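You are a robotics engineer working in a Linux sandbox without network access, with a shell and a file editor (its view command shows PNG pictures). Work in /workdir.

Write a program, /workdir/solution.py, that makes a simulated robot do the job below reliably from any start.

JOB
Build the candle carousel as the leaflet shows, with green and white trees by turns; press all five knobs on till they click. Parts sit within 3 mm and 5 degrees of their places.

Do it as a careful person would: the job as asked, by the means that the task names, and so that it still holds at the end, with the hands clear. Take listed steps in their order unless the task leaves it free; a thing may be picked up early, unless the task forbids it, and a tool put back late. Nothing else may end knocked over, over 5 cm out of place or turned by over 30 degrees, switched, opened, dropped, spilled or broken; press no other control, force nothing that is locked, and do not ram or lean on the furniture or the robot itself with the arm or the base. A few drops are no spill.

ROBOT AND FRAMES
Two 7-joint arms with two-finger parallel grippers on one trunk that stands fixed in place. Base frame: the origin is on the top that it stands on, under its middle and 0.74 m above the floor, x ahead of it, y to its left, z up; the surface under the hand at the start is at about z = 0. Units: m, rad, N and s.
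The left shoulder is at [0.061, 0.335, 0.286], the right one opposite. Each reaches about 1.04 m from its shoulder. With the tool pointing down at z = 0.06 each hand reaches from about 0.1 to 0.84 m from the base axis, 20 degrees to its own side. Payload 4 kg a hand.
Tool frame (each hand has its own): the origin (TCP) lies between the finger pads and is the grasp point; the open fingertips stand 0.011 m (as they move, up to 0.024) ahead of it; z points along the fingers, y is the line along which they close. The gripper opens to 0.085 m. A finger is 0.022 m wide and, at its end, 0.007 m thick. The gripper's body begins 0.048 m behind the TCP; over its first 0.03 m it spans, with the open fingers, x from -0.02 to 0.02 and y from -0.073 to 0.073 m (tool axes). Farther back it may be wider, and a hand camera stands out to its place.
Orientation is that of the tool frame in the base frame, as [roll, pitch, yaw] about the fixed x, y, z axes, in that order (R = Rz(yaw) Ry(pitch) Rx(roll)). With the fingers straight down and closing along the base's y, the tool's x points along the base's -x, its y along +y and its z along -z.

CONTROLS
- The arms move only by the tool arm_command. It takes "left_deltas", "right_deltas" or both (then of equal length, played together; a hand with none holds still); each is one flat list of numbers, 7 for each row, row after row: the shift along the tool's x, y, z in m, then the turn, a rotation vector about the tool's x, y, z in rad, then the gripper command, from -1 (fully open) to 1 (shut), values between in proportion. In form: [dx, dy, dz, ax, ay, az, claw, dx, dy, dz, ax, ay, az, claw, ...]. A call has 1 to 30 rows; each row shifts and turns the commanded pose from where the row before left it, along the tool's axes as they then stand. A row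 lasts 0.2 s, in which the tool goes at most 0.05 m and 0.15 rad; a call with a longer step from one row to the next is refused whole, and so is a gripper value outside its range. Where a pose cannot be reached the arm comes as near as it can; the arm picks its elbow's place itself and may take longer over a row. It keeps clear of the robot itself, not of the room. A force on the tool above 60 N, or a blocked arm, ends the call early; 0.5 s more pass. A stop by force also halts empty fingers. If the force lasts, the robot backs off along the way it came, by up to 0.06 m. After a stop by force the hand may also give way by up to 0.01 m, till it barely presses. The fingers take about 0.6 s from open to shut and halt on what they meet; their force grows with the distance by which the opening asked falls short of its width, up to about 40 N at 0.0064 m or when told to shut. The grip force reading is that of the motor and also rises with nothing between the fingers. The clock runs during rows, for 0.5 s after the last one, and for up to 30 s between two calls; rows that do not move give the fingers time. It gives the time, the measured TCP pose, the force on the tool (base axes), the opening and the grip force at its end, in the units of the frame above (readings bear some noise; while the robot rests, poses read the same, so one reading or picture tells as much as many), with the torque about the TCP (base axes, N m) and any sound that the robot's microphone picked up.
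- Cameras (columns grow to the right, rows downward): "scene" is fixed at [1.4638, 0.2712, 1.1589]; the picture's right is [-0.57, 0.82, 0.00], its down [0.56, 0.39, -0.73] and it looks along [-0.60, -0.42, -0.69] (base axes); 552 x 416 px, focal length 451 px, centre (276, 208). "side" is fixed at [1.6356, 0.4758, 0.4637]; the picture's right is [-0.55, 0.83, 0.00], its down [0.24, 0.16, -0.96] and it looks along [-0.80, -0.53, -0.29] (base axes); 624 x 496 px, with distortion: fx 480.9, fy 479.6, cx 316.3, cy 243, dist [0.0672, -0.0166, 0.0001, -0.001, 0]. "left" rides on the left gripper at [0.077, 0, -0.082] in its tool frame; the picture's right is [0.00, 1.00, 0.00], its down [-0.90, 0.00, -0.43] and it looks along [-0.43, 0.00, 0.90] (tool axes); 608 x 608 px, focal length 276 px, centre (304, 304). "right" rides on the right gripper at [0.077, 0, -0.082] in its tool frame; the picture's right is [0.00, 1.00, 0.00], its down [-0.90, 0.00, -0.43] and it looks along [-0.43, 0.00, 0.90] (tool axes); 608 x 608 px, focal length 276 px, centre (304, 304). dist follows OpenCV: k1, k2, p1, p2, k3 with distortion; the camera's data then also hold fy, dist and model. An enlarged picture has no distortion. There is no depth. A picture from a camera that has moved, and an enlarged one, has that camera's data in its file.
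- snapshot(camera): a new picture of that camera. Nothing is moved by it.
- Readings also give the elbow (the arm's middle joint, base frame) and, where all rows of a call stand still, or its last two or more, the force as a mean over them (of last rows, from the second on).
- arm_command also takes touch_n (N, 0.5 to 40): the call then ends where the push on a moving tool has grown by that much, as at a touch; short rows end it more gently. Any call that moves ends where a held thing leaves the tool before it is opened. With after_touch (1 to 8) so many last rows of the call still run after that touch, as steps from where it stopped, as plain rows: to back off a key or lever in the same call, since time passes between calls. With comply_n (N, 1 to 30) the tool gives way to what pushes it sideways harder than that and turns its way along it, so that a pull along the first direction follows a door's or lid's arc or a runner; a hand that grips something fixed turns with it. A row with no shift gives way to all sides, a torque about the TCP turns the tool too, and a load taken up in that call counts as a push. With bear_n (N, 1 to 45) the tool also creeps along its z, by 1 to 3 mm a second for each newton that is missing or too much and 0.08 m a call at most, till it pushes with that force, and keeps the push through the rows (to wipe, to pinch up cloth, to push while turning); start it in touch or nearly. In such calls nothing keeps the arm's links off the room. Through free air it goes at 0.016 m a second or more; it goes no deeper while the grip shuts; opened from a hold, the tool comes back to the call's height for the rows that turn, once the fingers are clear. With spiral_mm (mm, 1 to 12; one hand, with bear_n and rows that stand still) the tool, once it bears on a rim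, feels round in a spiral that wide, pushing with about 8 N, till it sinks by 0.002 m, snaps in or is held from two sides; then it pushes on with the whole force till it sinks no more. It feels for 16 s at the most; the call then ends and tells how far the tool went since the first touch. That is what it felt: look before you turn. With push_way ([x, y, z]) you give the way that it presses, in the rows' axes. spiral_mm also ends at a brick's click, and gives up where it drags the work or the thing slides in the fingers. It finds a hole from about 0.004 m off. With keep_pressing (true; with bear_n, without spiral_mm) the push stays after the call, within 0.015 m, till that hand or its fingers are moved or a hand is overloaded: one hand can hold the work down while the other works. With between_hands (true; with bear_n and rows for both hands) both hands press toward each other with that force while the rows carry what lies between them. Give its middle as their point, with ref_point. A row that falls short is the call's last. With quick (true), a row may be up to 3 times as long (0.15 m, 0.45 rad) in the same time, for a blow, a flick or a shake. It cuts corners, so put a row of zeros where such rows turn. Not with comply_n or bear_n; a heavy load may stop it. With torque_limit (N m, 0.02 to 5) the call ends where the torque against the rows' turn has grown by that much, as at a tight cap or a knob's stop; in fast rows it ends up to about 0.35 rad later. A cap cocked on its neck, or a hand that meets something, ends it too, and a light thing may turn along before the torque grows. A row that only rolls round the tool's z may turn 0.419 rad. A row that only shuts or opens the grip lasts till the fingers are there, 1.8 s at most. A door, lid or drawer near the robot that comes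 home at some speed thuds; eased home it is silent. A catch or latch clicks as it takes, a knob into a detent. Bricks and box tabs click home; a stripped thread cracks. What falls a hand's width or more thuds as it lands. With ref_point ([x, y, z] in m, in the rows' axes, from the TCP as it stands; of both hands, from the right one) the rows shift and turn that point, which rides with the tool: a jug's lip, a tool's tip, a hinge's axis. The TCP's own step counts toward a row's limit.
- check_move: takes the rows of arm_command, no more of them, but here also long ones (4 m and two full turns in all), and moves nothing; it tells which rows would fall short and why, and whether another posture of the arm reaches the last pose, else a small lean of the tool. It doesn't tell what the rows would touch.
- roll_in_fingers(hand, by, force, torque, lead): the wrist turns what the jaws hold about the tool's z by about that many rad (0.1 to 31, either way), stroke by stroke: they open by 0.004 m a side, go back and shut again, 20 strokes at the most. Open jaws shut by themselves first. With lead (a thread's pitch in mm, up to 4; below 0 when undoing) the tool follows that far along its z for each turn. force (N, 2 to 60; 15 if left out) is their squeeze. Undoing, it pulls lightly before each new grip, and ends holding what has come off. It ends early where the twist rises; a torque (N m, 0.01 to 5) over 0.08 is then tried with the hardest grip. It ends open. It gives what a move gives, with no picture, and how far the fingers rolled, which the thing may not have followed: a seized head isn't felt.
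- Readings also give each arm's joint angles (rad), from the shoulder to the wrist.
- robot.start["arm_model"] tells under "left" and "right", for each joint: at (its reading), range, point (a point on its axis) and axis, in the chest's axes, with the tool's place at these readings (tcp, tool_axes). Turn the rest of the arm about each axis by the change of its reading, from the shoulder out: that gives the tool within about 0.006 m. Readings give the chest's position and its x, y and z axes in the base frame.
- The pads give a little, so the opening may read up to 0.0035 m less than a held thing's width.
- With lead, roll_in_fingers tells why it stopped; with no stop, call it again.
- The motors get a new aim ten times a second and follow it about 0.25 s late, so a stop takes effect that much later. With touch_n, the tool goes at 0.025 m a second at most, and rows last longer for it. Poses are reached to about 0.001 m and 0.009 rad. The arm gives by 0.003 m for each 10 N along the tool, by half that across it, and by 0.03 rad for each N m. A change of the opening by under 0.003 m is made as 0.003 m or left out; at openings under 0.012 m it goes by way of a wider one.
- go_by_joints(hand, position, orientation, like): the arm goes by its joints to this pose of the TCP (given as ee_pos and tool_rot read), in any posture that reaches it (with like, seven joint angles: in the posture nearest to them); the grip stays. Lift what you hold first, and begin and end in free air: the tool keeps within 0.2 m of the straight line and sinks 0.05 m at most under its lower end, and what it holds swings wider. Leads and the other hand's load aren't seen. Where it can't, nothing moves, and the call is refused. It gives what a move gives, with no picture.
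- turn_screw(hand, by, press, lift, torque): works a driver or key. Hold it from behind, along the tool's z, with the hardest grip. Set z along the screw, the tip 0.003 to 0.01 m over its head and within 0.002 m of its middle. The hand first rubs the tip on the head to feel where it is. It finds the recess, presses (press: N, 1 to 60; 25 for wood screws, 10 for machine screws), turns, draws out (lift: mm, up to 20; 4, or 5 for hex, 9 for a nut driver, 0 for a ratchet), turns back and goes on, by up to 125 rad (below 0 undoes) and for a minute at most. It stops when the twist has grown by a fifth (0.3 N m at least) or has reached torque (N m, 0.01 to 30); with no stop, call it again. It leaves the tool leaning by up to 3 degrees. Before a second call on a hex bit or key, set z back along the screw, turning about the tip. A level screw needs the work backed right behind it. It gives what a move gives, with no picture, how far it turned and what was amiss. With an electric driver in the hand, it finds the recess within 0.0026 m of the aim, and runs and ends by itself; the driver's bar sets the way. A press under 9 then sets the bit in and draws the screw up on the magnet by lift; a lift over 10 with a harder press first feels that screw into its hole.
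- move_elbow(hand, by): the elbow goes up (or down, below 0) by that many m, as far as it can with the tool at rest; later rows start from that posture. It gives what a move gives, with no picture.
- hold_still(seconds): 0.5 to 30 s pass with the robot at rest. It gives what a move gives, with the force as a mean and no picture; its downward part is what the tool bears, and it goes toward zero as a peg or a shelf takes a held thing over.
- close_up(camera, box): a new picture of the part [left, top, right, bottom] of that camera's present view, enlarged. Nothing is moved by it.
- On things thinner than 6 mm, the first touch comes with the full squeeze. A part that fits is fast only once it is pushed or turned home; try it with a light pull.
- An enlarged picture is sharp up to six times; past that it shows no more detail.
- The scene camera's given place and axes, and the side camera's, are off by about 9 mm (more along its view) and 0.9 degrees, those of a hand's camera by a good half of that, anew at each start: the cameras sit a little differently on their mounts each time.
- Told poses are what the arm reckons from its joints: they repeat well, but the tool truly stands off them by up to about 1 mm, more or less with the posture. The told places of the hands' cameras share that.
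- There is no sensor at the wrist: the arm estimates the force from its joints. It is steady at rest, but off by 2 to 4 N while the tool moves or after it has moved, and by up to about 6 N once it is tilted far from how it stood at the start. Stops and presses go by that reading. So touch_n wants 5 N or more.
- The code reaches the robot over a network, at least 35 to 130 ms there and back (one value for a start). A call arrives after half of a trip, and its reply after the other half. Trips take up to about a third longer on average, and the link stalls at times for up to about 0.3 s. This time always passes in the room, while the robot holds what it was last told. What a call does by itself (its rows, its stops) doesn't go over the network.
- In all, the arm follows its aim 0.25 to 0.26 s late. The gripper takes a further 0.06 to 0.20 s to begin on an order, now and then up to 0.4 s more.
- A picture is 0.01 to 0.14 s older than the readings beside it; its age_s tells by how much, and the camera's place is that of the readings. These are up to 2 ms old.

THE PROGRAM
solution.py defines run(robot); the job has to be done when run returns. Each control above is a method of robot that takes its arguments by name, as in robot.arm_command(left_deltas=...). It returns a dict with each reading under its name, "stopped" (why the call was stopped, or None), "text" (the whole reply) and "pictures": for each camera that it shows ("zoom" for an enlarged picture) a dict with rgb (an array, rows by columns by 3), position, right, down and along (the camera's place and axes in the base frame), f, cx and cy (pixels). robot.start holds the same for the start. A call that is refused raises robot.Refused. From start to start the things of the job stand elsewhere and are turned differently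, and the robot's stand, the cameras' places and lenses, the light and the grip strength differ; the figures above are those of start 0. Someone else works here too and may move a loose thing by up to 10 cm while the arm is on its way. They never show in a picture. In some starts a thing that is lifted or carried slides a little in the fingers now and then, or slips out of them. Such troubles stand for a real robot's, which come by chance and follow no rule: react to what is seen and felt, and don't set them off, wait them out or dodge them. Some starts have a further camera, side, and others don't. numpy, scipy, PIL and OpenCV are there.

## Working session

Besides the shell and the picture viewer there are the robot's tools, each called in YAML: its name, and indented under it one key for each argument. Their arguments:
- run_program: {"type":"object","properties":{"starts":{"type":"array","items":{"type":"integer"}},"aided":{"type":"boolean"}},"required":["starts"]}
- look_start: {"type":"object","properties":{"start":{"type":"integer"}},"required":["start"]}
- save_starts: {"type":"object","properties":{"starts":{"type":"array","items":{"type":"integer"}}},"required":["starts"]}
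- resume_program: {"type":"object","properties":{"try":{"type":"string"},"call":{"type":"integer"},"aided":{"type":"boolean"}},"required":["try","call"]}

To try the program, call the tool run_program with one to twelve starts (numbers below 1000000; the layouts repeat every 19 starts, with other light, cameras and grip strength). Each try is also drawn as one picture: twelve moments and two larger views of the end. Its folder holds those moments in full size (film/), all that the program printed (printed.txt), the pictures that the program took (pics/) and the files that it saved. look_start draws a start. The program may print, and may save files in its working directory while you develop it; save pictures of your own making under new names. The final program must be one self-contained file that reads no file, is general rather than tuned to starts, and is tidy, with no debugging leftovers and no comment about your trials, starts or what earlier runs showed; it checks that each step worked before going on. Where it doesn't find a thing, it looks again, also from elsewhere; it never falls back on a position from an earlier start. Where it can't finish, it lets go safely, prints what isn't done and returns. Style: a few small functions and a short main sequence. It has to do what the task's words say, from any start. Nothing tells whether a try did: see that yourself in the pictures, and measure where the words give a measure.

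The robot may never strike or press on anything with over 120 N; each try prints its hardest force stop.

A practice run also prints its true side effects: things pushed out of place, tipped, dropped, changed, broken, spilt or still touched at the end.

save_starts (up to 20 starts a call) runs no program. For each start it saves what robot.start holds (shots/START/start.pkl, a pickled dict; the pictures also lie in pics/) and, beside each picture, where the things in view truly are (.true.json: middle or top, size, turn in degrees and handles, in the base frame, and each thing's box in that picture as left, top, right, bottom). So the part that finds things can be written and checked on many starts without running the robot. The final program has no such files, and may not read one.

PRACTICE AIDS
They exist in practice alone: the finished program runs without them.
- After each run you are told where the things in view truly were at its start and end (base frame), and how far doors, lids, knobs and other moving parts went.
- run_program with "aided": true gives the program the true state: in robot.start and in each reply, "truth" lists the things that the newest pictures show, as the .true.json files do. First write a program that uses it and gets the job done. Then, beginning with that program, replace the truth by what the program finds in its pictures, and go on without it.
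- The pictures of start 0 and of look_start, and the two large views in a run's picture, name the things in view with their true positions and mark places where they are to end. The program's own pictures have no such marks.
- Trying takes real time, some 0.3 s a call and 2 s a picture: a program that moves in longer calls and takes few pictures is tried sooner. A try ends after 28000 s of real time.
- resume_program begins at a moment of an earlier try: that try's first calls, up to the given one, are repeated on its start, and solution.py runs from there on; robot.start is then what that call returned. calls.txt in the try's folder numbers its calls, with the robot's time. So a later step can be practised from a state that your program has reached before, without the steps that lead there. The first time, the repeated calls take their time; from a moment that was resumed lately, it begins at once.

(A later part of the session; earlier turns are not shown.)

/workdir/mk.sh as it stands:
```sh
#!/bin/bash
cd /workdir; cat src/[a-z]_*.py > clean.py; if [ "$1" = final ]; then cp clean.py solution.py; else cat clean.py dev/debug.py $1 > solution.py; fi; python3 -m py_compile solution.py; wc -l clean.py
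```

```bash
cd /workdir; ./mk.sh final; cat src/a_geom.py src/b_parts.py
```

```text
1470 clean.py
"""Builds the candle carousel. Lengths are in mm, angles in rad, poses are 4 x 4 matrices."""
import functools
import itertools

import cv2
import numpy as np
from numpy.linalg import inv, norm
from scipy.optimize import least_squares
from scipy.spatial.transform import Rotation

UP = np.array([0.0, 0.0, 1.0])
QUARTER = np.pi / 2


class Trouble(Exception):
    """A step did not work out."""


# ---------------------------------------------------------------- geometry

def pose(place=(0, 0, 0), turn=np.eye(3)):
    matrix = np.zeros(np.broadcast_shapes(np.shape(place)[:-1], turn.shape[:-2]) + (4, 4))
    matrix[..., :3, :3], matrix[..., :3, 3], matrix[..., 3, 3] = turn, place, 1
    return matrix


def twist(x):
    return pose(x[:3], Rotation.from_rotvec(x[3:]).as_matrix())


def untwist(matrix):
    return np.r_[matrix[:3, 3], Rotation.from_matrix(matrix[:3, :3]).as_rotvec()]


def spun(angle, place=(0, 0, 0)):
    return twist([*place, 0, 0, angle])


def raised(matrix, height):
    return pose(np.multiply.outer(height, UP)) @ matrix


def put(matrix, points):
    return points @ matrix[..., :3, :3].swapaxes(-1, -2) + matrix[..., None, :3, 3]


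def unit(vectors):
    return vectors / np.maximum(norm(vectors, axis=-1, keepdims=True), 1e-9)


def polar(radius, angle, height=0.0):
    return np.stack(np.broadcast_arrays(radius * np.cos(angle), radius * np.sin(angle), height), -1)


def merit(option):
    """Options are tuples that begin with their score or cost."""
    return option[0]


def wrapped(angle, period=2 * np.pi):
    return (angle + period / 2) % period - period / 2


def line(a, b, step):
    return np.linspace(a, b, int(np.ceil(norm(np.subtract(b, a)) / step)) + 1)


def circle(radius, step):
    return np.linspace(0, 2 * np.pi, int(2 * np.pi * radius / step) + 6, endpoint=False)


def grid(*axes):
    return np.stack(np.meshgrid(*axes, indexing="ij"), -1).reshape(-1, len(axes)).astype(float)


def plate(half, height):
    return np.array([(x * half, y * half, height) for x, y in ((1, 1), (-1, 1), (-1, -1), (1, -1))])


def box(*spans):
    corners = grid(*spans)
    return [corners[list(side)] for side in
            ((0, 1, 3, 2), (4, 5, 7, 6), (0, 1, 5, 4), (2, 3, 7, 6), (0, 2, 6, 4), (1, 3, 7, 5))]


class Lathe:
    """A turned body: a closed, counter-clockwise (radius, height) profile about an upright axis."""

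    def __init__(self, *profile, at=(0, 0, 0)):
        foot = min(height for _, height in profile)
        self.profile, self.at = np.array(profile, float) - (0, foot), at + foot * UP
        self.sides = np.roll(self.profile, -1, 0) - self.profile
        self.normals = unit(self.sides[:, ::-1] * (1, -1))
        section = np.zeros((self.profile.max(0)[::-1] * 10 + 4).astype(int), np.uint8)
        cv2.fillPoly(section, [np.round(self.profile * 10).astype(np.int32)], 1)
        self.section = cv2.erode(section, np.ones((3, 3))) > 0

    def cloud(self, step):
        rings = np.vstack([line(a, a + side, step) for a, side in zip(self.profile, self.sides)
                           if a[0] or side[0]])
        return self.at + np.vstack([polar(r, circle(r, step), z) for r, z in rings])

    def edges(self, eye, step):
        """Yields points and tangents of the creases and silhouettes that face the eye."""
        eye = eye - self.at
        distance, bearing = max(norm(eye[:2]), 1e-6), np.arctan2(eye[1], eye[0])
        for (r, z), side, before, after in zip(self.profile, self.sides, np.roll(self.normals, 1, 0),
                                               self.normals):
            if r == 0:
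                continue
            angle = circle(r, step)
            facing = [n[0] * (distance * np.cos(angle - bearing) - r) + n[1] * (eye[2] - z) > 0
                      for n in (before, after)]
            convex, sharp = before[0] * after[1] > before[1] * after[0], before @ after < 0.8
            angle = angle[(facing[0] != facing[1]) & convex | facing[0] & facing[1] & sharp]
            yield self.at + polar(r, angle, z), polar(1, angle + QUARTER)
            if side[1] > 0:
                flank = line((r, z), (r, z) + side, step)[1:-1]
                cosine = (flank @ after - after[1] * eye[2]) / (after[0] * distance)
                flank, spread = flank[abs(cosine) < 1], np.arccos(cosine[abs(cosine) < 1])
                for angle in (bearing + spread, bearing - spread):
                    yield self.at + polar(flank[:, 0], angle, flank[:, 1]), polar(side[0], angle, side[1])

    def holds(self, points):
        points = (points - self.at) * 10 + (0, 0, 0.5)
        row = np.clip(points[..., 2].astype(int), -1, len(self.section) - 1)
        column = np.minimum(np.hypot(points[..., 0], points[..., 1]) + 0.5, self.section.shape[1] - 1)
        return self.section[row, column.astype(int)]


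class Shape:
    """A rigid thing made of turned bodies and flat four-sided faces; its foot is at the origin."""

    def __init__(self, name, lathes, faces, colour=None, core=None, halo=None, crisp=None, grip=None,
                 period=0.0, lies=(), whole=None):
        self.name, self.lathes, self.faces = name, lathes, faces
        self.colour, self.core, self.halo = colour, core, halo  # the core shows this colour, the halo does not
        self.crisp = crisp or faces  # polygons whose edges show
        self.grip = grip  # width, lowest place of the fingertips, zone of the axis for the pads
        self.period = period  # turn about the axis that leaves it looking the same; 0 if round
        self.lies = lies  # other tilts at which it rests, in degrees
        self.whole = whole  # the shape that this one is a piece of
        points = self.cloud(3)
        self.middle = UP * points[:, 2].max() / 2
        self.size = norm(points - self.middle, axis=1).max()

    @functools.cache
    def cloud(self, step):
        clouds = [lathe.cloud(step) for lathe in self.lathes]
        for a, b, c, d in self.faces:
            near = line(a, b, step)
            clouds += [line(p, q, step) for p, q in zip(near, np.linspace(d, c, len(near)))]
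        return np.vstack(clouds)

    def edges(self, eye, step):
        """Points and tangents of the edges that an eye at this place sees."""
        found = [edge for lathe in self.lathes for edge in lathe.edges(eye, step)]
        for face in self.crisp:
            for a, b in zip(face, np.roll(face, -1, 0)):
                points = line(a, b, step)[1:-1]
                found.append((points, np.tile(b - a, (len(points), 1))))
        points, tangents = (np.vstack(x) for x in zip(*found))
        rays = points[:, None] + unit(eye - points)[:, None] * np.geomspace(0.7, 150, 36)[:, None]
        shown = np.ones(len(points), bool)
        for lathe in self.lathes:
            shown &= ~lathe.holds(rays).any(1)
        return points[shown], unit(tangents[shown])


class Part:
    """A thing in the room. One with a host (another part or a hand) moves with it."""

    def __init__(self, shape, place, host=None):
        self.shape, self.touched = shape, False
        self.attach(host, place)

    def attach(self, host, place):
        self.host = host
        self.pose = place

    @property
    def pose(self):
        return self.host.pose @ self.local if self.host else self.local

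    @pose.setter
    def pose(self, place):
        self.local = inv(self.host.pose) @ place if self.host else place

    @property
    def middle(self):
        return put(self.pose, self.shape.middle)[0]

    def cloud(self, step):
        return put(self.pose, self.shape.cloud(step))


# ---------------------------------------------------------------- the kit

def tube(inner, outer, low, high, at=(0, 0, 0)):
    return Lathe((inner, low), (outer, low), (outer, high), (inner, high), at=at)


def solid(*outline, at=(0, 0, 0)):
    return Lathe((0, outline[0][1]), *outline, (0, outline[-1][1]), at=at)


def ring(radius, height):
    return polar(radius, np.arange(16) * np.pi / 8, height)


def around(radius, first=0.0, height=0.0):
    return polar(radius, first + QUARTER * np.arange(4), height)


def border(corners, scale):
    """Points along a polygon that is scaled about its middle."""
    corners = corners.mean(0) + scale * (corners - corners.mean(0))
    return np.vstack([line(corners[k - 1], corners[k], 35)[1:] for k in range(4)])


def tray(name, half):
    outer, inner = plate(half, 12), plate(half - 5, 12)
    rim = [np.array([outer[k - 1], outer[k], inner[k], inner[k - 1]]) for k in range(4)]
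    return Shape(name, [], [plate(half - 5, 6), *rim], "grey", border(outer, 0.95), border(outer, 1.08), [outer],
                 period=QUARTER)


def leaflet():
    sheet = np.array([(0, -210, 4), (0, 210, 4), (-148, 210, 261), (-148, -210, 261)])
    return Shape("leaflet", [], [sheet], "white", border(sheet, 0.88), border(sheet, 1.12), period=2 * np.pi)


def tree(colour):
    body = solid((12, 0), (12, 13.3), (7, 25.3), (9.85, 25.3), (4.5, 37.4), (7, 37.4), (0.7, 53))
    return Shape(colour + " tree", [body], [], colour, np.vstack([ring(8, 8), ring(4, 28)]),
                 grip=(24, 3, 0, 13), lies=(100,))


def fan():
    blade = np.array([(13, -3.3, 6.8), (68.7, -12.6, 3.3), (73.9, 0, 8), (68.7, 12.6, 12.7), (13, 3.3, 9.2)])
    blades = [put(spun(k * np.pi / 4), blade) for k in range(8)]
    return Shape("fan", [tube(3, 13, 0, 24)], [blade[[0, 1, 3, 4]] for blade in blades], "red", ring(9, 24),
                 crisp=blades, grip=(26, 14, 13, 24), period=np.pi / 4)


RINGS, SOCKETS, PEGS = around(78, 0, 15), around(63, QUARTER / 2, 15), around(33, 0, 6.5)
BASE = Shape("base",
             [solid((100, 0), (101.8, 2), (101.8, 9.2), (100.2, 11), (100.2, 15), (14, 15), (14, 19), (2.9, 19),
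                    (2.9, 31), (1.5, 34))]
             + [Lathe((19.65, 0), (22.3, 0), (22.3, 8), (20.6, 8), (19.65, 6.4), at=at) for at in RINGS]
             + [Lathe((5.4, 0), (8.75, 0), (8.75, 12.9), (6.4, 12.9), (5.4, 11.5), at=at) for at in SOCKETS],
             [], "wood", ring(40, 15), period=QUARTER)
TURNTABLE = Shape("turntable",
                  [solid((50, 0), (50, 6.5), (9, 6.5), (9, 18), (7, 24), (7, 70), (4.45, 75), (4.45, 122.4),
                         (2.45, 122.4), (2.45, 153.5), (1.5, 156))]
                  + [solid((2.95, 0), (2.95, 6.5), (1.9, 8.5), at=at) for at in PEGS],
                  [], "wood", ring(42, 6.5), grip=(9, 100, 100, 122), period=QUARTER)
GREEN_TREE, WHITE_TREE = tree("green"), tree("white")
PILLAR = Shape("pillar",
               [solid((4, 0), (5, 1), (5, 10.5), (7.5, 10.5), (7.5, 18), (5.75, 21.3), (7.5, 24.3), (7.5, 80),
                      (5.75, 83), (7.5, 86), (7.5, 96), (3.8, 96), (3.8, 108), (2, 111))],
               [], "wood", np.vstack([ring(4, z) for z in (30, 55, 90)]), grip=(15, 62, 62, 96), lies=(90,))
HOLDER = Shape("holder", [tube(6, 10, 0, 11)], [], "grey")
CANDLE = Shape("candle",
               [Lathe((0, 0), (17.9, 0), (19, 1), (19, 17), (18.3, 17), (18.3, 15.3), (0, 15.3))],
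               [], "red", ring(14, 15.3), grip=(38, 9.5, 1, 17), lies=(180, 90))
ROOF = Shape("roof",
             [tube(5.66, 13, 6, 20)] + [solid((5, 5.99), (5, 6), at=at) for at in around(63, QUARTER / 2)],
             [plate(57, 6)], "red", ring(9.5, 20), grip=(26, 8, 6, 20), period=QUARTER)
PILLAR_TIP = Shape("pillar's tip", [solid((3.8, 0), (3.8, 6), (2, 9))], [], whole=PILLAR)
SPINDLE = Shape("spindle", [solid((4.45, -8), (4.45, 0), (2.45, 0), (2.45, 31.1), (1.5, 33.6))], [],
                whole=TURNTABLE)
KNOB = Shape("knob", [solid((9, 0), (9, 10), (8.5, 14), (7.5, 16.2), (6, 18), (3, 20), (0.5, 20.5))],
             [], "red", np.vstack([ring(6, 5), ring(5, 14)]), ring(17, 10), grip=(18, 2, 0, 11), lies=(90,))
FAN = fan()
TOP_KNOB = Shape("top knob", [solid((9, 0), (9, 10), (5, 16.3), (0.8, 31.2))],
                 [], "wood", np.vstack([ring(6, 5), ring(2, 18)]), grip=(18, 0.6, 0, 10), lies=(90, 112))
SMALL_TRAY, LARGE_TRAY, LEAFLET = tray("small tray", 134), tray("large tray", 145), leaflet()


def fingertip(opening):
    """How far the fingertips stand ahead of the grasp point."""
    return min(24.0, np.sqrt(57.1 ** 2 - (opening / 2 - 5) ** 2) - 32)


@functools.cache
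def hand(opening):
    """The hand with its cameras and wrist, in the tool frame."""
    tip, gap = fingertip(opening), opening / 2
    faces = (box((-19, 19), np.array((-1, 1)) * max(gap + 33, 66), (-101, tip - 66))
             + box((-55, -30), (-18, 18), (-120, -82)) + box((30, 64), (-12, 12), (-125, -97))
             + box((64, 103), (-20, 20), (-120, -73)) + box((0, 81), (-47, 47), (-160, -137)))
    for side in (-1, 1):
        faces += (box((-11, 11), (side * gap, side * (gap + 7)), (tip - 38, tip))
                  + box((-8, 8), (side * (gap + 7), side * (gap + 14.5)), (tip - 45, tip - 5))
                  + box((-15, 15), (side * (gap + 2), side * (gap + 33)), (tip - 66, tip - 40))
                  + box((-15, 15), (side * (gap + 33), side * max(gap + 33, 54)), (tip - 66, tip - 52)))
    wrist = solid((50, -360), (50, -250), (39, -200), (39, -101))
    return Shape("hand", [wrist], faces)
```

```bash
cd /workdir; cat src/c_vision.py src/d_plan.py
```

```text
# ---------------------------------------------------------------- seeing

GOOD_MATCH = 0.22  # enough where a part is expected
SURE_MATCH = 0.3  # enough where it may lie any way
CLEAR_MATCH = 0.55  # no need to look for a better one
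DECKS = np.array([0, 6, 15, 25.5, 30.3, 32, 119.5])  # heights of table, trays, base, turntable, candles, roof


class View:
    """A picture, where it was taken from, and the things that may hide others in it."""

    def __init__(self, picture, camera, gains, screens):
        self.camera, self.eye = camera, camera[:3, 3]
        self.screens = [part for part in screens if part.shape.colour != "grey"]
        self.f, self.centre = picture["f"], np.array([picture["cx"], picture["cy"]]) - 0.5
        self.rgb = cv2.GaussianBlur(np.float32(picture["rgb"] * gains / 255), (0, 0), 0.8).clip(0, 1)
        self.lab = cv2.cvtColor(self.rgb, cv2.COLOR_RGB2Lab)
        self.limit, self.cell = np.array(self.rgb.shape[1::-1]) - 1, 0.012 * self.f
        self.inside = np.pad(np.ones(self.limit[::-1] - 1, bool), 1)
        self.depth_maps, self.wide_maps = {}, {}

    def pixels(self, points):
        local = (points - self.eye) @ self.camera[:3, :3]
        return self.f * local[..., :2] / np.maximum(local[..., 2:], 1) + self.centre

    def scale(self, point):
        return self.f / norm(point - self.eye)

    def read(self, image, pixels, *layer):
        x, y = np.moveaxis(np.clip(pixels + 0.5, 0, self.limit).astype(int), -1, 0)
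        return image[(*layer, y, x)]

    def colours(self):
        r, g, b = cv2.split(np.log(cv2.GaussianBlur(self.rgb, (0, 0), 1.2) + 0.01))
        red, green = (r - g > 0.6) & (r - g > 1.5 * (g - b)), r - g < -0.2
        plain, pale = ~red & ~green, r - b < 0.55
        return {"red": red, "green": green, "wood": plain & (r - b > 0.48), "metal": plain & pale,
                "grey": plain & pale & (g < -0.5), "white": plain & pale & (g > -1.2)}

    def edge_maps(self):
        """Edge strength from 0 to 1, for eight directions of the edge's normal."""
        dx, dy = (cv2.Sobel(self.lab, -1, i, 1 - i, scale=1 / 8) for i in (1, 0))
        slopes = np.array([norm(dx * np.cos(a) + dy * np.sin(a), axis=2) for a in np.arange(8) * np.pi / 8])
        slopes = np.maximum(slopes - np.roll(slopes, 4, 0), 0).astype(np.float32)
        return slopes / (slopes + 1.5)

    def cells(self, points):
        index = (np.clip(self.pixels(points), -self.cell, self.limit + self.cell) / self.cell + 1).astype(int)
        return index[:, 1], index[:, 0]

    def depths(self, part):
        """A coarse map of how near the part comes to the camera."""
        key = part.shape, part.pose.tobytes()
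        if key not in self.depth_maps:
            cloud, depth = part.cloud(2), np.full((self.limit[::-1] / self.cell + 3).astype(int), 1e4, np.float32)
            np.minimum.at(depth, self.cells(cloud), np.float32(norm(cloud - self.eye, axis=1)))
            self.depth_maps[key] = cv2.erode(depth, np.ones((3, 3)))
        return self.depth_maps[key]

    def unhidden(self, points, part):
        pixels, cells, distance = self.pixels(points), self.cells(points), norm(points - self.eye, axis=1)
        shown = ((pixels > 4) & (pixels < self.limit - 4)).all(1)
        for other in self.screens:
            if other is not part and other.shape is not part.shape.whole:
                shown &= self.depths(other)[cells] > distance - 8
        return shown

    def outline(self, part, spacing):
        """The part's visible edges, about spacing pixels apart: points and normals in the picture."""
        step = spacing / self.scale(part.middle)
        points, tangents = part.shape.edges(put(inv(part.pose), self.eye)[0], step)
        points, tangents = put(part.pose, points), tangents @ part.pose[:3, :3].T
        shown = self.unhidden(points, part)
        along = unit(self.pixels(points + 0.1 * tangents) - self.pixels(points))
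        return points[shown], along[shown, ::-1] * (1, -1)

    def nearest_edges(self, pixels, normals, spread):
        """For each pixel: how far along its normal the likeliest edge lies, and how clear that is."""
        steps = np.arange(-3 * spread - 3, 3 * spread + 3.1, 0.5)
        spots = (pixels[:, None] + normals[:, None] * steps[:, None]).astype(np.float32)
        sideways = (normals[:, None, ::-1] * (1, -1)).astype(np.float32)
        across = sum(cv2.remap(self.lab, spots + k * sideways, None, cv2.INTER_LINEAR,
                               borderMode=cv2.BORDER_REPLICATE) for k in range(-2, 3))
        light = across[..., 0].mean(1, keepdims=True) + 50
        slope = 35 * norm(across[:, 4:] - across[:, :-4], axis=2) / light
        before, here, after, steps = slope[:, :-2], slope[:, 1:-1], slope[:, 2:], steps[3:-3]
        peaks = (here >= before) & (here >= after)
        offsets = steps + peaks * 0.25 * (before - after) / np.minimum(before - 2 * here + after, -1e-6)
        clarity = peaks * (here / (here + 2)) ** 2 * np.exp(-0.5 * (offsets / spread) ** 2)
        best = np.arange(len(pixels)), clarity.argmax(1)
        return offsets[best], clarity[best]

    def sweep(self, part, shifts, slack):
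        """How well the part's edges match at each of these shifts, give or take slack."""
        points, normals = self.outline(part, 8)
        if len(points) < 8:
            return np.zeros(len(shifts))
        keep = slice(None, None, len(points) // 120 + 1)
        layers = np.round(np.arctan2(normals[keep, 1], normals[keep, 0]) * 8 / np.pi).astype(int) % 8
        maps = self.widened(int(np.ceil(slack * self.scale(part.middle))))
        return self.read(maps, self.pixels(points[keep] + shifts[:, None]), layers).mean(1)

    def widened(self, pixels):
        if pixels not in self.wide_maps:
            wide = [cv2.dilate(layer, np.ones((2 * pixels + 1,) * 2)) for layer in self.edge_maps]
            self.wide_maps = {pixels: np.array([cv2.blur(layer, (pixels | 1,) * 2) for layer in wide])}
        return self.wide_maps[pixels]

    def tint(self, part, shifts=np.zeros((1, 3))):
        """How well the colours fit the part at each of these shifts, from 0 to 1."""
        def share(points, colour=part.shape.colour):
            points = put(part.pose, points)
            pixels = self.pixels(points[self.unhidden(points + shifts.mean(0), part) | (len(shifts) > 1)]
                                 + shifts[:, None])
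            return self.read(self.colours[colour] & self.inside, pixels).sum(1) / max(pixels.shape[1], 1)

        core, halo = part.shape.core, part.shape.halo
        if part.shape is CANDLE:  # with the wax turned away, only the bare cup shows
            facing = unit(self.eye - part.middle - shifts) @ part.pose[:3, 2] > 0.3
            return np.where(facing, share(core), np.minimum(1.3 * share(core * (0.7, 0.7, 0.55), "metal"), 0.7))
        return share(core) * (1 if halo is None else 1 - share(halo))


def fit(views, part, sigma, frame=None):
    """Moves the part's edges onto those in the views. Sigma is how far it may shift and turn in frame.

    Returns how well it then matches (0 to 1) and how firmly each way of moving is fixed."""
    frame = pose(part.middle) if frame is None else frame
    sigma, start, x = np.array(sigma), inv(frame) @ part.pose, np.zeros(6)
    for spreads in ((5, 3, 2), (2, 1.4, 1)):
        outlines = [(view, put(inv(part.pose), points), normals) for view in views
                    for points, normals in [view.outline(part, 4)] if len(points) > 12]
        if not outlines:
            return 0.0, np.diag(sigma ** -2.0)
        for spread in spreads:
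            slopes, offsets, clarity = [], [], []
            nudged = frame @ np.array([twist(x + d) for d in np.diag(sigma * 1e-3)]) @ start
            for view, points, normals in outlines:
                pixels = view.pixels(put(part.pose, points))
                slopes.append(((view.pixels(put(nudged, points)) - pixels) * normals).sum(2).T * 1e3)
                for pile, values in zip((offsets, clarity), view.nearest_edges(pixels, normals, spread)):
                    pile.append(values)
            slopes, offsets, clarity = (np.concatenate(pile) for pile in (slopes, offsets, clarity))
            change = np.zeros(6)
            for _ in range(6):
                weights = 0.3 * clarity / (spread ** 2 + 3 * (offsets - slopes @ change) ** 2)
                firmness = slopes.T @ (slopes * weights[:, None]) + np.eye(6)
                change = np.linalg.solve(firmness, slopes.T @ (weights * offsets) - x / sigma)
            x += change * sigma
            part.pose = frame @ twist(x) @ start
    return clarity.mean(), firmness / np.outer(sigma, sigma)


def locate(view, part, reach, sigma, frame=None):
    """Looks for the part within reach of where it is thought to be, along the frame's x and y, and fits it."""
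    frame = pose(part.middle) if frame is None else frame
    step = max(reach / 12, 0.7)
    shifts = grid(*[np.arange(-reach, reach + 0.1, step)] * 2) @ frame[:3, :2].T
    scores = view.sweep(part, shifts, step / 2) * (1 - 0.1 * (norm(shifts, axis=1) / reach) ** 2)
    part.pose = pose(shifts[scores.argmax()]) @ part.pose
    return fit([view], part, sigma, pose(shifts[scores.argmax()]) @ frame)[0]


def find_turn(view, part, span):
    """Turns a round part, by span at most, until it and what stands on it match the view."""
    start, riders = part.pose, [other for other in view.screens if other.host is part]
    radius, width = (75, 22) if part.shape is BASE else (33, 13)

    def match(turn):
        part.pose = start @ spun(turn)
        points, normals = (np.vstack(pile) for pile in zip(*(view.outline(x, 3) for x in (part, *riders))))
        keep = abs(norm(put(inv(start), points)[:, :2], axis=1) - radius) < width
        if not keep.any():
            return 0.0
        return view.nearest_edges(view.pixels(points[keep]), normals[keep], 1.5)[1].sum() / (keep.sum() + 20)

    part.pose = start @ spun(max(sorted(np.arange(-span, span, 0.02), key=abs), key=match))


def refit(view, part, span=0.4):
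    """Measures anew a part of the carousel, after those that carry it; tells how well it matches."""
    if part.host:
        refit(view, part.host)
    start, sigma = part.pose, (1.5, 1.5, 0.01, 0.0005, 0.0005, 0.02)
    if part.shape in (TURNTABLE, FAN):
        find_turn(view, part, span)
    match = fit([view], part, sigma, pose(start[:3, 3]))[0]
    if match < GOOD_MATCH:
        match = locate(view, part, 3 if part.host else 8, sigma, pose(start[:3, 3]))
    if match < GOOD_MATCH:
        part.pose = start
    return match


def fit_slid(view, part, tool):
    """Measures a part between the pads, where it may have slid down; tells how well it matches."""
    start, slides = part.pose, np.outer(np.arange(0, 20, 0.5), -UP)
    part.pose = pose(slides[view.sweep(part, slides, 0.35).argmax()]) @ start
    match, slid = fit([view], part, (0.2, 0.2, 3, 0.015, 0.015, 0.02), pose(tool[:3, 3]))[0], part.pose
    part.pose = start
    firm = locate(view, part, 4, (0.7, 0.3, 0.3, 0.01, 0.02, 0.02), tool)
    shift = norm(put(part.pose @ inv(start), tool[:3, 3]) - tool[:3, 3])
    if match < firm * (1.15 if shift < 1.3 else 0.85):
        return firm
    part.pose = slid
    return match


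def fit_held(view, part, tool):
    """Measures a held part; one with corners or blades may also have turned. Tells how well it matches."""
    held, results = part.pose, []
    for turn in np.arange(-7, 8) * 0.05 if part.shape in (ROOF, FAN) else [0]:
        part.pose = held @ spun(turn)
        results.append((fit_slid(view, part, tool), part.pose))
    match, part.pose = max(results, key=merit)
    return match


def tilt_of(part):
    return np.arccos(np.clip(part.pose[2, 2], -1, 1))


def looseness(part):
    """How far a loose part may be off from where it is thought to be; at rest on a level it cannot tilt."""
    level = min(abs(np.radians([0, *part.shape.lies]) - tilt_of(part))) < 0.01
    return (3, 3, 0.1, 0.002, 0.002, 0.1) if level else (3, 3, 0.1, 0.05, 0.05, 0.1)


def resting_pose(shape, tilt):
    """The pose of a shape that rests at the origin with this tilt in degrees."""
    rest = twist([0, 0, 0, 0, np.radians(tilt), 0])
    if tilt:
        rest[:3, 3] = -put(rest, shape.middle)[0] * (1, 1, 0) - put(rest, shape.cloud(2))[:, 2].min() * UP
    return rest


def settle(part):
    """Takes the noise out of a measured pose: a part that nearly rests on a level does so exactly."""
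    shape, middle, tilt = part.shape, part.middle, tilt_of(part)
    heading = np.arctan2(part.pose[1, 2], part.pose[0, 2])
    spin = untwist(twist([0, 0, 0, 0, -tilt, 0]) @ spun(-heading) @ part.pose)[5] if shape.period else 0
    for rest, deck in itertools.product((0, *shape.lies), DECKS):
        height = deck + put(resting_pose(shape, rest), shape.middle)[0, 2]
        if abs(np.radians(rest) - tilt) < 0.06 and abs(height - middle[2]) < 1.5:
            tilt, middle[2] = np.radians(rest), height
    part.pose = spun(heading, middle) @ twist([0, 0, 0, 0, tilt, 0]) @ spun(spin, -shape.middle)


def guesses(view, shape, tilt, spots, step):
    """The likeliest few poses for the shape resting with this tilt on one of the spots."""
    period, found = 2 * np.pi if tilt % 180 else shape.period, []
    count = max(int(np.ceil(period / min(3 * step / shape.size, 0.27))), 1)
    for rest in (spun(period * k / count) @ resting_pose(shape, tilt) for k in range(count)):
        likely = spots[view.tint(Part(shape, rest), spots) > 0.5]
        _, patch = np.unique(likely[:, :2] // (30 + 1.5 * shape.size), axis=0, return_inverse=True)
        for members in (likely[patch == k] for k in np.unique(patch)):
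            middle = members.mean(0)
            scores = view.sweep(Part(shape, pose(middle) @ rest), members - middle, step / 2)
            found.append((scores.max(), pose(members[scores.argmax()]) @ rest))
    return leaders(found, 6)


def leaders(options, count):
    return [item for _, item in sorted(options, key=merit, reverse=True)[:count]]


def search(view, shape, spots, step):
    """The best match for the shape standing or lying on one of the spots, and how good it is."""
    best = 0.0, None
    for tilt in 0, *shape.lies:
        for part in (Part(shape, place) for place in guesses(view, shape, tilt, spots, step)):
            match = fit([view], part, looseness(part))[0] * min(view.tint(part)[0] / 0.85, 1) ** 2
            match *= min(view.unhidden(part.cloud(5), part).mean() / 0.7, 1)
            best = max(best, (match, part), key=merit)
        if best[0] > CLEAR_MATCH:
            break
    return best


def find_pose(views, part):
    """Fits a part that lies about where it is thought to be, but tilted any way; tells how well it matches."""
    def colour(trial):
        return min(np.mean([view.tint(trial)[0] for view in views]) / 0.7, 1)

    def refined(place):
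        trial = Part(shape, place)
        match = fit(views, trial, (step, step, step, 0.2, 0.2, 0.2))[0] * colour(trial)
        return match * (trial.cloud(3)[:, 2].min() > -3), trial.pose

    shape, step = part.shape, part.shape.size / 6
    shifts, found = step * grid(*[range(-5, 6)] * 3), []
    tilts = np.arange(0, np.radians(min(max((30, *shape.lies)) + 25, 180)), 0.24)
    for tilt, spin in itertools.product(tilts, np.arange(0, shape.period or 0.1, 0.26)):
        for way in circle(np.sin(tilt), 0.3):
            trial = Part(shape, twist([*part.middle, *polar(tilt, way)]) @ spun(spin, -shape.middle))
            scores = sum(view.sweep(trial, shifts, step / 2) for view in views)
            trial.pose = pose(shifts[scores.argmax()]) @ trial.pose
            found.append((scores.max() * (1 + colour(trial)), trial.pose))
    options = [(1.1 * fit(views, part, looseness(part))[0] * colour(part), part.pose)]
    options += [refined(place) for place in leaders(found, 16)]
    if shape.lies:  # it may lie end for end
        over = max(options, key=merit)[1] @ resting_pose(shape, 180)
        options += [refined(over @ pose(slide * step * UP)) for slide in (-1, 0, 1)]
    best, part.pose = max(options, key=merit)
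    settle(part)
    return best


# ---------------------------------------------------------------- planning

SPINS = np.array([spun(k * np.pi / 12) for k in range(24)])
PLAY = 10  # the fingers open this much wider than the part
UPPER_ARM, FOREARM, WRIST = 420.8, 314.3, 309.5


def tool_pose(state):
    """State: place, bearing of the camera's side, roll, and tilt that lifts the camera. 0 points down."""
    state = np.asarray(state, float)
    turn = Rotation.from_euler("ZXY", state[..., 3:].reshape(-1, 3) * (1, 1, -1)).as_matrix() * (1, -1, -1)
    return pose(state[..., :3], turn.reshape(state.shape[:-1] + (3, 3)))


def state_of(tool):
    return np.r_[tool[:3, 3], Rotation.from_matrix(tool[:3, :3] * (1, -1, -1)).as_euler("ZXY") * (1, 1, -1)]


class Relief:
    """How high things stand on the table, seen from above, in cells of a millimetre."""
    DEPTH, WIDTH = 1100, 1600

    def __init__(self, parts):
        self.heights, self.wide = np.zeros((self.DEPTH, self.WIDTH), np.float32), {}
        for part in parts:
            cloud = part.cloud(2)
            np.maximum.at(self.heights.ravel(), self.cells(cloud), np.float32(cloud[:, 2]))

    def widened(self, margin):
        if margin not in self.wide:
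            outline = cv2.MORPH_ELLIPSE if margin < 30 else cv2.MORPH_RECT
            self.wide[margin] = cv2.dilate(self.heights, cv2.getStructuringElement(outline, (2 * margin + 1,) * 2))
        return self.wide[margin]

    def cells(self, points):
        row, column = (points[..., 0] + 0.5).astype(int), (points[..., 1] + self.WIDTH / 2 + 0.5).astype(int)
        return np.clip(row * self.WIDTH + column, 0, self.DEPTH * self.WIDTH - 1)

    def lifts(self, points, *margins):
        """For each margin: how far each set of points must rise to be level with all that is so near."""
        cells = self.cells(points)
        return np.array([(self.widened(margin).take(cells) - points[..., 2]).max(-1) for margin in margins])


def joints(shoulder, tools, swivel=0.0, give=0.0):
    """Where the elbow and the wrist are for these poses.

    The elbow is up, but for a swivel and for the share by which it gives way to a hand that points aside."""
    axis = tools[..., :3, 2]
    wrist = tools[..., :3, 3] - WRIST * axis
    span, along = norm(wrist - shoulder, axis=-1, keepdims=True), unit(wrist - shoulder)
    side = unit(np.cross(UP, along))
    above = np.cross(along, side)
    swivel += give * np.arctan2(*(-(axis * way).sum(-1, keepdims=True) for way in (side, above)))
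    bend = np.arccos(np.clip((span ** 2 + FOREARM ** 2 - UPPER_ARM ** 2) / (2 * span * FOREARM), -1, 1))
    out = np.cos(swivel) * above + np.sin(swivel) * side
    return wrist + FOREARM * (np.sin(bend) * out - np.cos(bend) * along), wrist


def strain(shoulder, tools):
    """How hard these poses are on an arm with its elbow up: 0 is easy, from 4 on it is out of reach."""
    (elbow, wrist), axis = joints(shoulder, tools), tools[..., :3, 2]
    span, side, forearm = norm(wrist - shoulder, axis=-1), unit(np.cross(UP, wrist - shoulder)), unit(wrist - elbow)
    hinge = unit(np.cross(forearm, axis))
    swivel, pitch, roll = (np.arccos(np.clip((a * b).sum(-1), -1, 1))
                           for a, b in ((side, hinge), (forearm, axis), (hinge, -tools[..., :3, 1])))
    excess = [(span - 670) / 28, (380 - span) / 40, (swivel - 1.6) / 0.3,
              (pitch - 1.65) / 0.15, (0.7 - pitch) / 0.2, (roll - 1.8) / 0.48]
    return np.maximum(np.max(excess, 0), 0) ** 2


def brushes(shoulder, relief, tools):
    """For each pose: whether the arm's links may touch something, with the elbow up or swung to a side."""
    shares, points = np.linspace(0, 0.85, 7)[:, None], []
    for elbow, wrist in (joints(shoulder, tools, swivel, 0.6) for swivel in (-0.9, 0, 0.9)):
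        points += [elbow[:, None] + shares * (end - elbow)[:, None] for end in (wrist, shoulder)]
    return relief.lifts(np.hstack(points), 45)[0] > -60


def awkwardness(shoulder, relief, own, tools, shape, slack=0):
    """What it costs to bring the hand straight down to each pose, around a part with relief own.

    With a slack of 1, poses pass that are just over the limits."""
    cost = strain(shoulder, tools) + 30 * np.maximum(abs(tools[:, 2, 1]) - 0.05, 0)
    camera_under, pointing_up = tools[:, 2, 0] < -0.6 - 0.1 * slack, tools[:, 2, 2] > 0.05 + 0.1 * slack
    cost[(cost > 4 + 1.5 * slack) | camera_under | pointing_up | brushes(shoulder, relief, tools)] = np.inf
    for step in (20, 7):
        tried = np.isfinite(cost)
        points = put(tools[tried], hand(shape.grip[0] + PLAY).cloud(step))
        lifts = np.vstack([own.lifts(points, 2 - slack, 12), relief.lifts(points, 3 - 2 * slack, 3, 5, 8, 12)])
        cost[tried] += np.where(lifts[[0, 2]].max(0) > 1.4 * slack - 0.9, np.inf, 0)
    above = raised(tools[tried], lifts.max(0) + 15)
    cost[tried] += (6, 2, 0.7) @ (lifts[3:6] > -0.9) + 0.5 * strain(shoulder, above)
    return cost


@functools.cache
def grasps(shape):
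    """Tool poses in the part's frame with its axis across the pads, and the cost of each."""
    width, lowest, *zone = shape.grip
    tilt, back, low = grid(np.radians(np.arange(-115, 116, 5)), (-8, -5, -3, -2, 1, 4, 8, 11),
                           lowest + np.array([-4, 0, 3, 12])).T
    side = np.where(tilt < 0, -1, 1)
    corner = tool_pose(np.c_[-side * back, 0 * low, low, 0 * low, 0 * low, tilt])
    tools = corner @ pose(np.c_[11 * side, 0 * low, 0 * low - fingertip(width)])
    x, _, z = np.moveaxis(put(inv(tools), np.outer(np.arange(*zone, 0.5) + 0.25, UP)), -1, 0)
    depth = fingertip(width) - z
    held = (abs(x) < 10.5) & (abs(depth - 19) < 18.5)
    contact = held.sum(1) / 2 + 1e-9
    aside, depth = ((held * distance).sum(1) / contact / 2 for distance in (abs(x), depth))
    cost = 12 / contact + abs(tilt) * 2.5 + aside / 5 + 2 / (depth + 0.5)
    flips = [np.eye(4)] + [resting_pose(shape, 180)] * (180 in shape.lies)
    return [(cost[k], flip @ tools[k]) for k in np.argsort(cost) if contact[k] > 3.9 for flip in flips]


def plan_transfer(shoulder, relief, part, goal, bound):
    """The best way, if it costs less than bound, to move the part to the goal: cost and grasp pose."""
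    here, there, best = Relief([part]), Relief([Part(part.shape, goal)]), None
    turns = np.subtract.outer(np.arange(24), np.arange(24)) * np.pi / 12
    alike = abs(wrapped(turns, part.shape.period or np.pi / 12)) < 0.01
    for cost, grasp in grasps(part.shape):
        if cost >= bound:
            break
        total = cost + awkwardness(shoulder, relief, here, part.pose @ SPINS @ grasp, part.shape)
        if total.min() < bound:
            leave = awkwardness(shoulder, relief, there, goal @ SPINS @ grasp, part.shape)
            total += np.where(alike, leave, np.inf).min(1)
        if total.min() < bound:
            bound, best = total.min(), part.pose @ SPINS[total.argmin()] @ grasp
    return bound, best


def plan_pinch(shoulder, relief, part):
    """The best way to pinch a part anywhere and any way round, to get it out of a corner: cost and tool pose."""
    shape, axis, own, best = part.shape, part.pose[:3, 2], Relief([part]), (np.inf, None)
    turn, tilt, aside, depth = grid(np.arange(24) * np.pi / 12, np.arange(-2, 3) * 0.35, (-5, 0, 5), (3, 6)).T
    about = (tool_pose(np.c_[np.zeros((len(turn), 3)), turn + np.arctan2(axis[1], axis[0]), 0 * turn, tilt])
             @ pose(np.c_[aside, 0 * aside, depth - fingertip(shape.grip[0])]))
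    poor = 6 * abs(about[:, :3, 1] @ axis) + abs(tilt) + abs(aside) / 3 + 9 / depth
    for height in np.arange(5, 2 * shape.middle[2] - 4, max(shape.size / 4, 5)):
        tools = pose(put(part.pose, height * UP)) @ about
        cost = poor + abs(height - np.mean(shape.grip[2:])) / 10 + awkwardness(shoulder, relief, own, tools, shape, 1)
        best = min(best, (cost.min(), tools[cost.argmin()]), key=merit)
    return best


def plan_landing(shoulder, relief, part, goal):
    """The best of the goal's like turns for a part that is held: cost and that pose of the part."""
    goals = goal @ SPINS[::round(part.shape.period * 12 / np.pi) or 1]
    cost = awkwardness(shoulder, relief, Relief([Part(part.shape, goal)]), goals @ inv(part.local), part.shape, 1)
    return cost.min(), goals[cost.argmin()]


def plan_route(shoulder, relief, body, gap, start, end):
    """Tool poses from above start to above end that keep the body's points low, but gap above all things."""
    start, end = state_of(start), state_of(end)
    short, best = wrapped(end[3] - start[3]), (np.inf, None)
    paces = (1, 3, 1 / 3) if abs(end[5] - start[5]) > 0.7 else (1,)
    for swing, detour, pace in itertools.product((short, short - np.sign(short) * 2 * np.pi),
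                                                 grid((0, -70, 70, -140), (0, -70, 70)), paces):
        end[3] = start[3] + swing
        count = int(max((norm(end[:2] - start[:2]) + 1.5 * norm(detour)) / 15,
                        norm(end[3:] - start[3:]) / (0.12 if pace == 1 else 0.09)))
        share = np.linspace(0, 1, count + 2)
        states = start + np.outer(share, end - start)
        states[:, :2] += np.outer(np.sin(np.pi * share), detour)
        states[:, 5] = start[5] + (end[5] - start[5]) * (share ** pace if pace > 1 else 1 - (1 - share) ** (1 / pace))
        need = states[:, 2] + np.maximum(relief.lifts(put(tool_pose(states), body), 12)[0] + gap, 0)
        need = np.maximum.reduce([need, np.r_[need[1:], 0], np.r_[0, need[:-1]]])
        states[:, 2] = np.minimum(np.maximum.accumulate(need), np.maximum.accumulate(need[::-1])[::-1])
        worst = strain(shoulder, tool_pose(states)).max()
        cost = (5 * count + 3 * states[:, 2].max() + 20 * worst + 500 * max(worst - 4, 0)
                + 300 * brushes(shoulder, relief, tool_pose(states)).sum())
        if cost < best[0]:
            best = cost, states
    return tool_pose(best[1])
```

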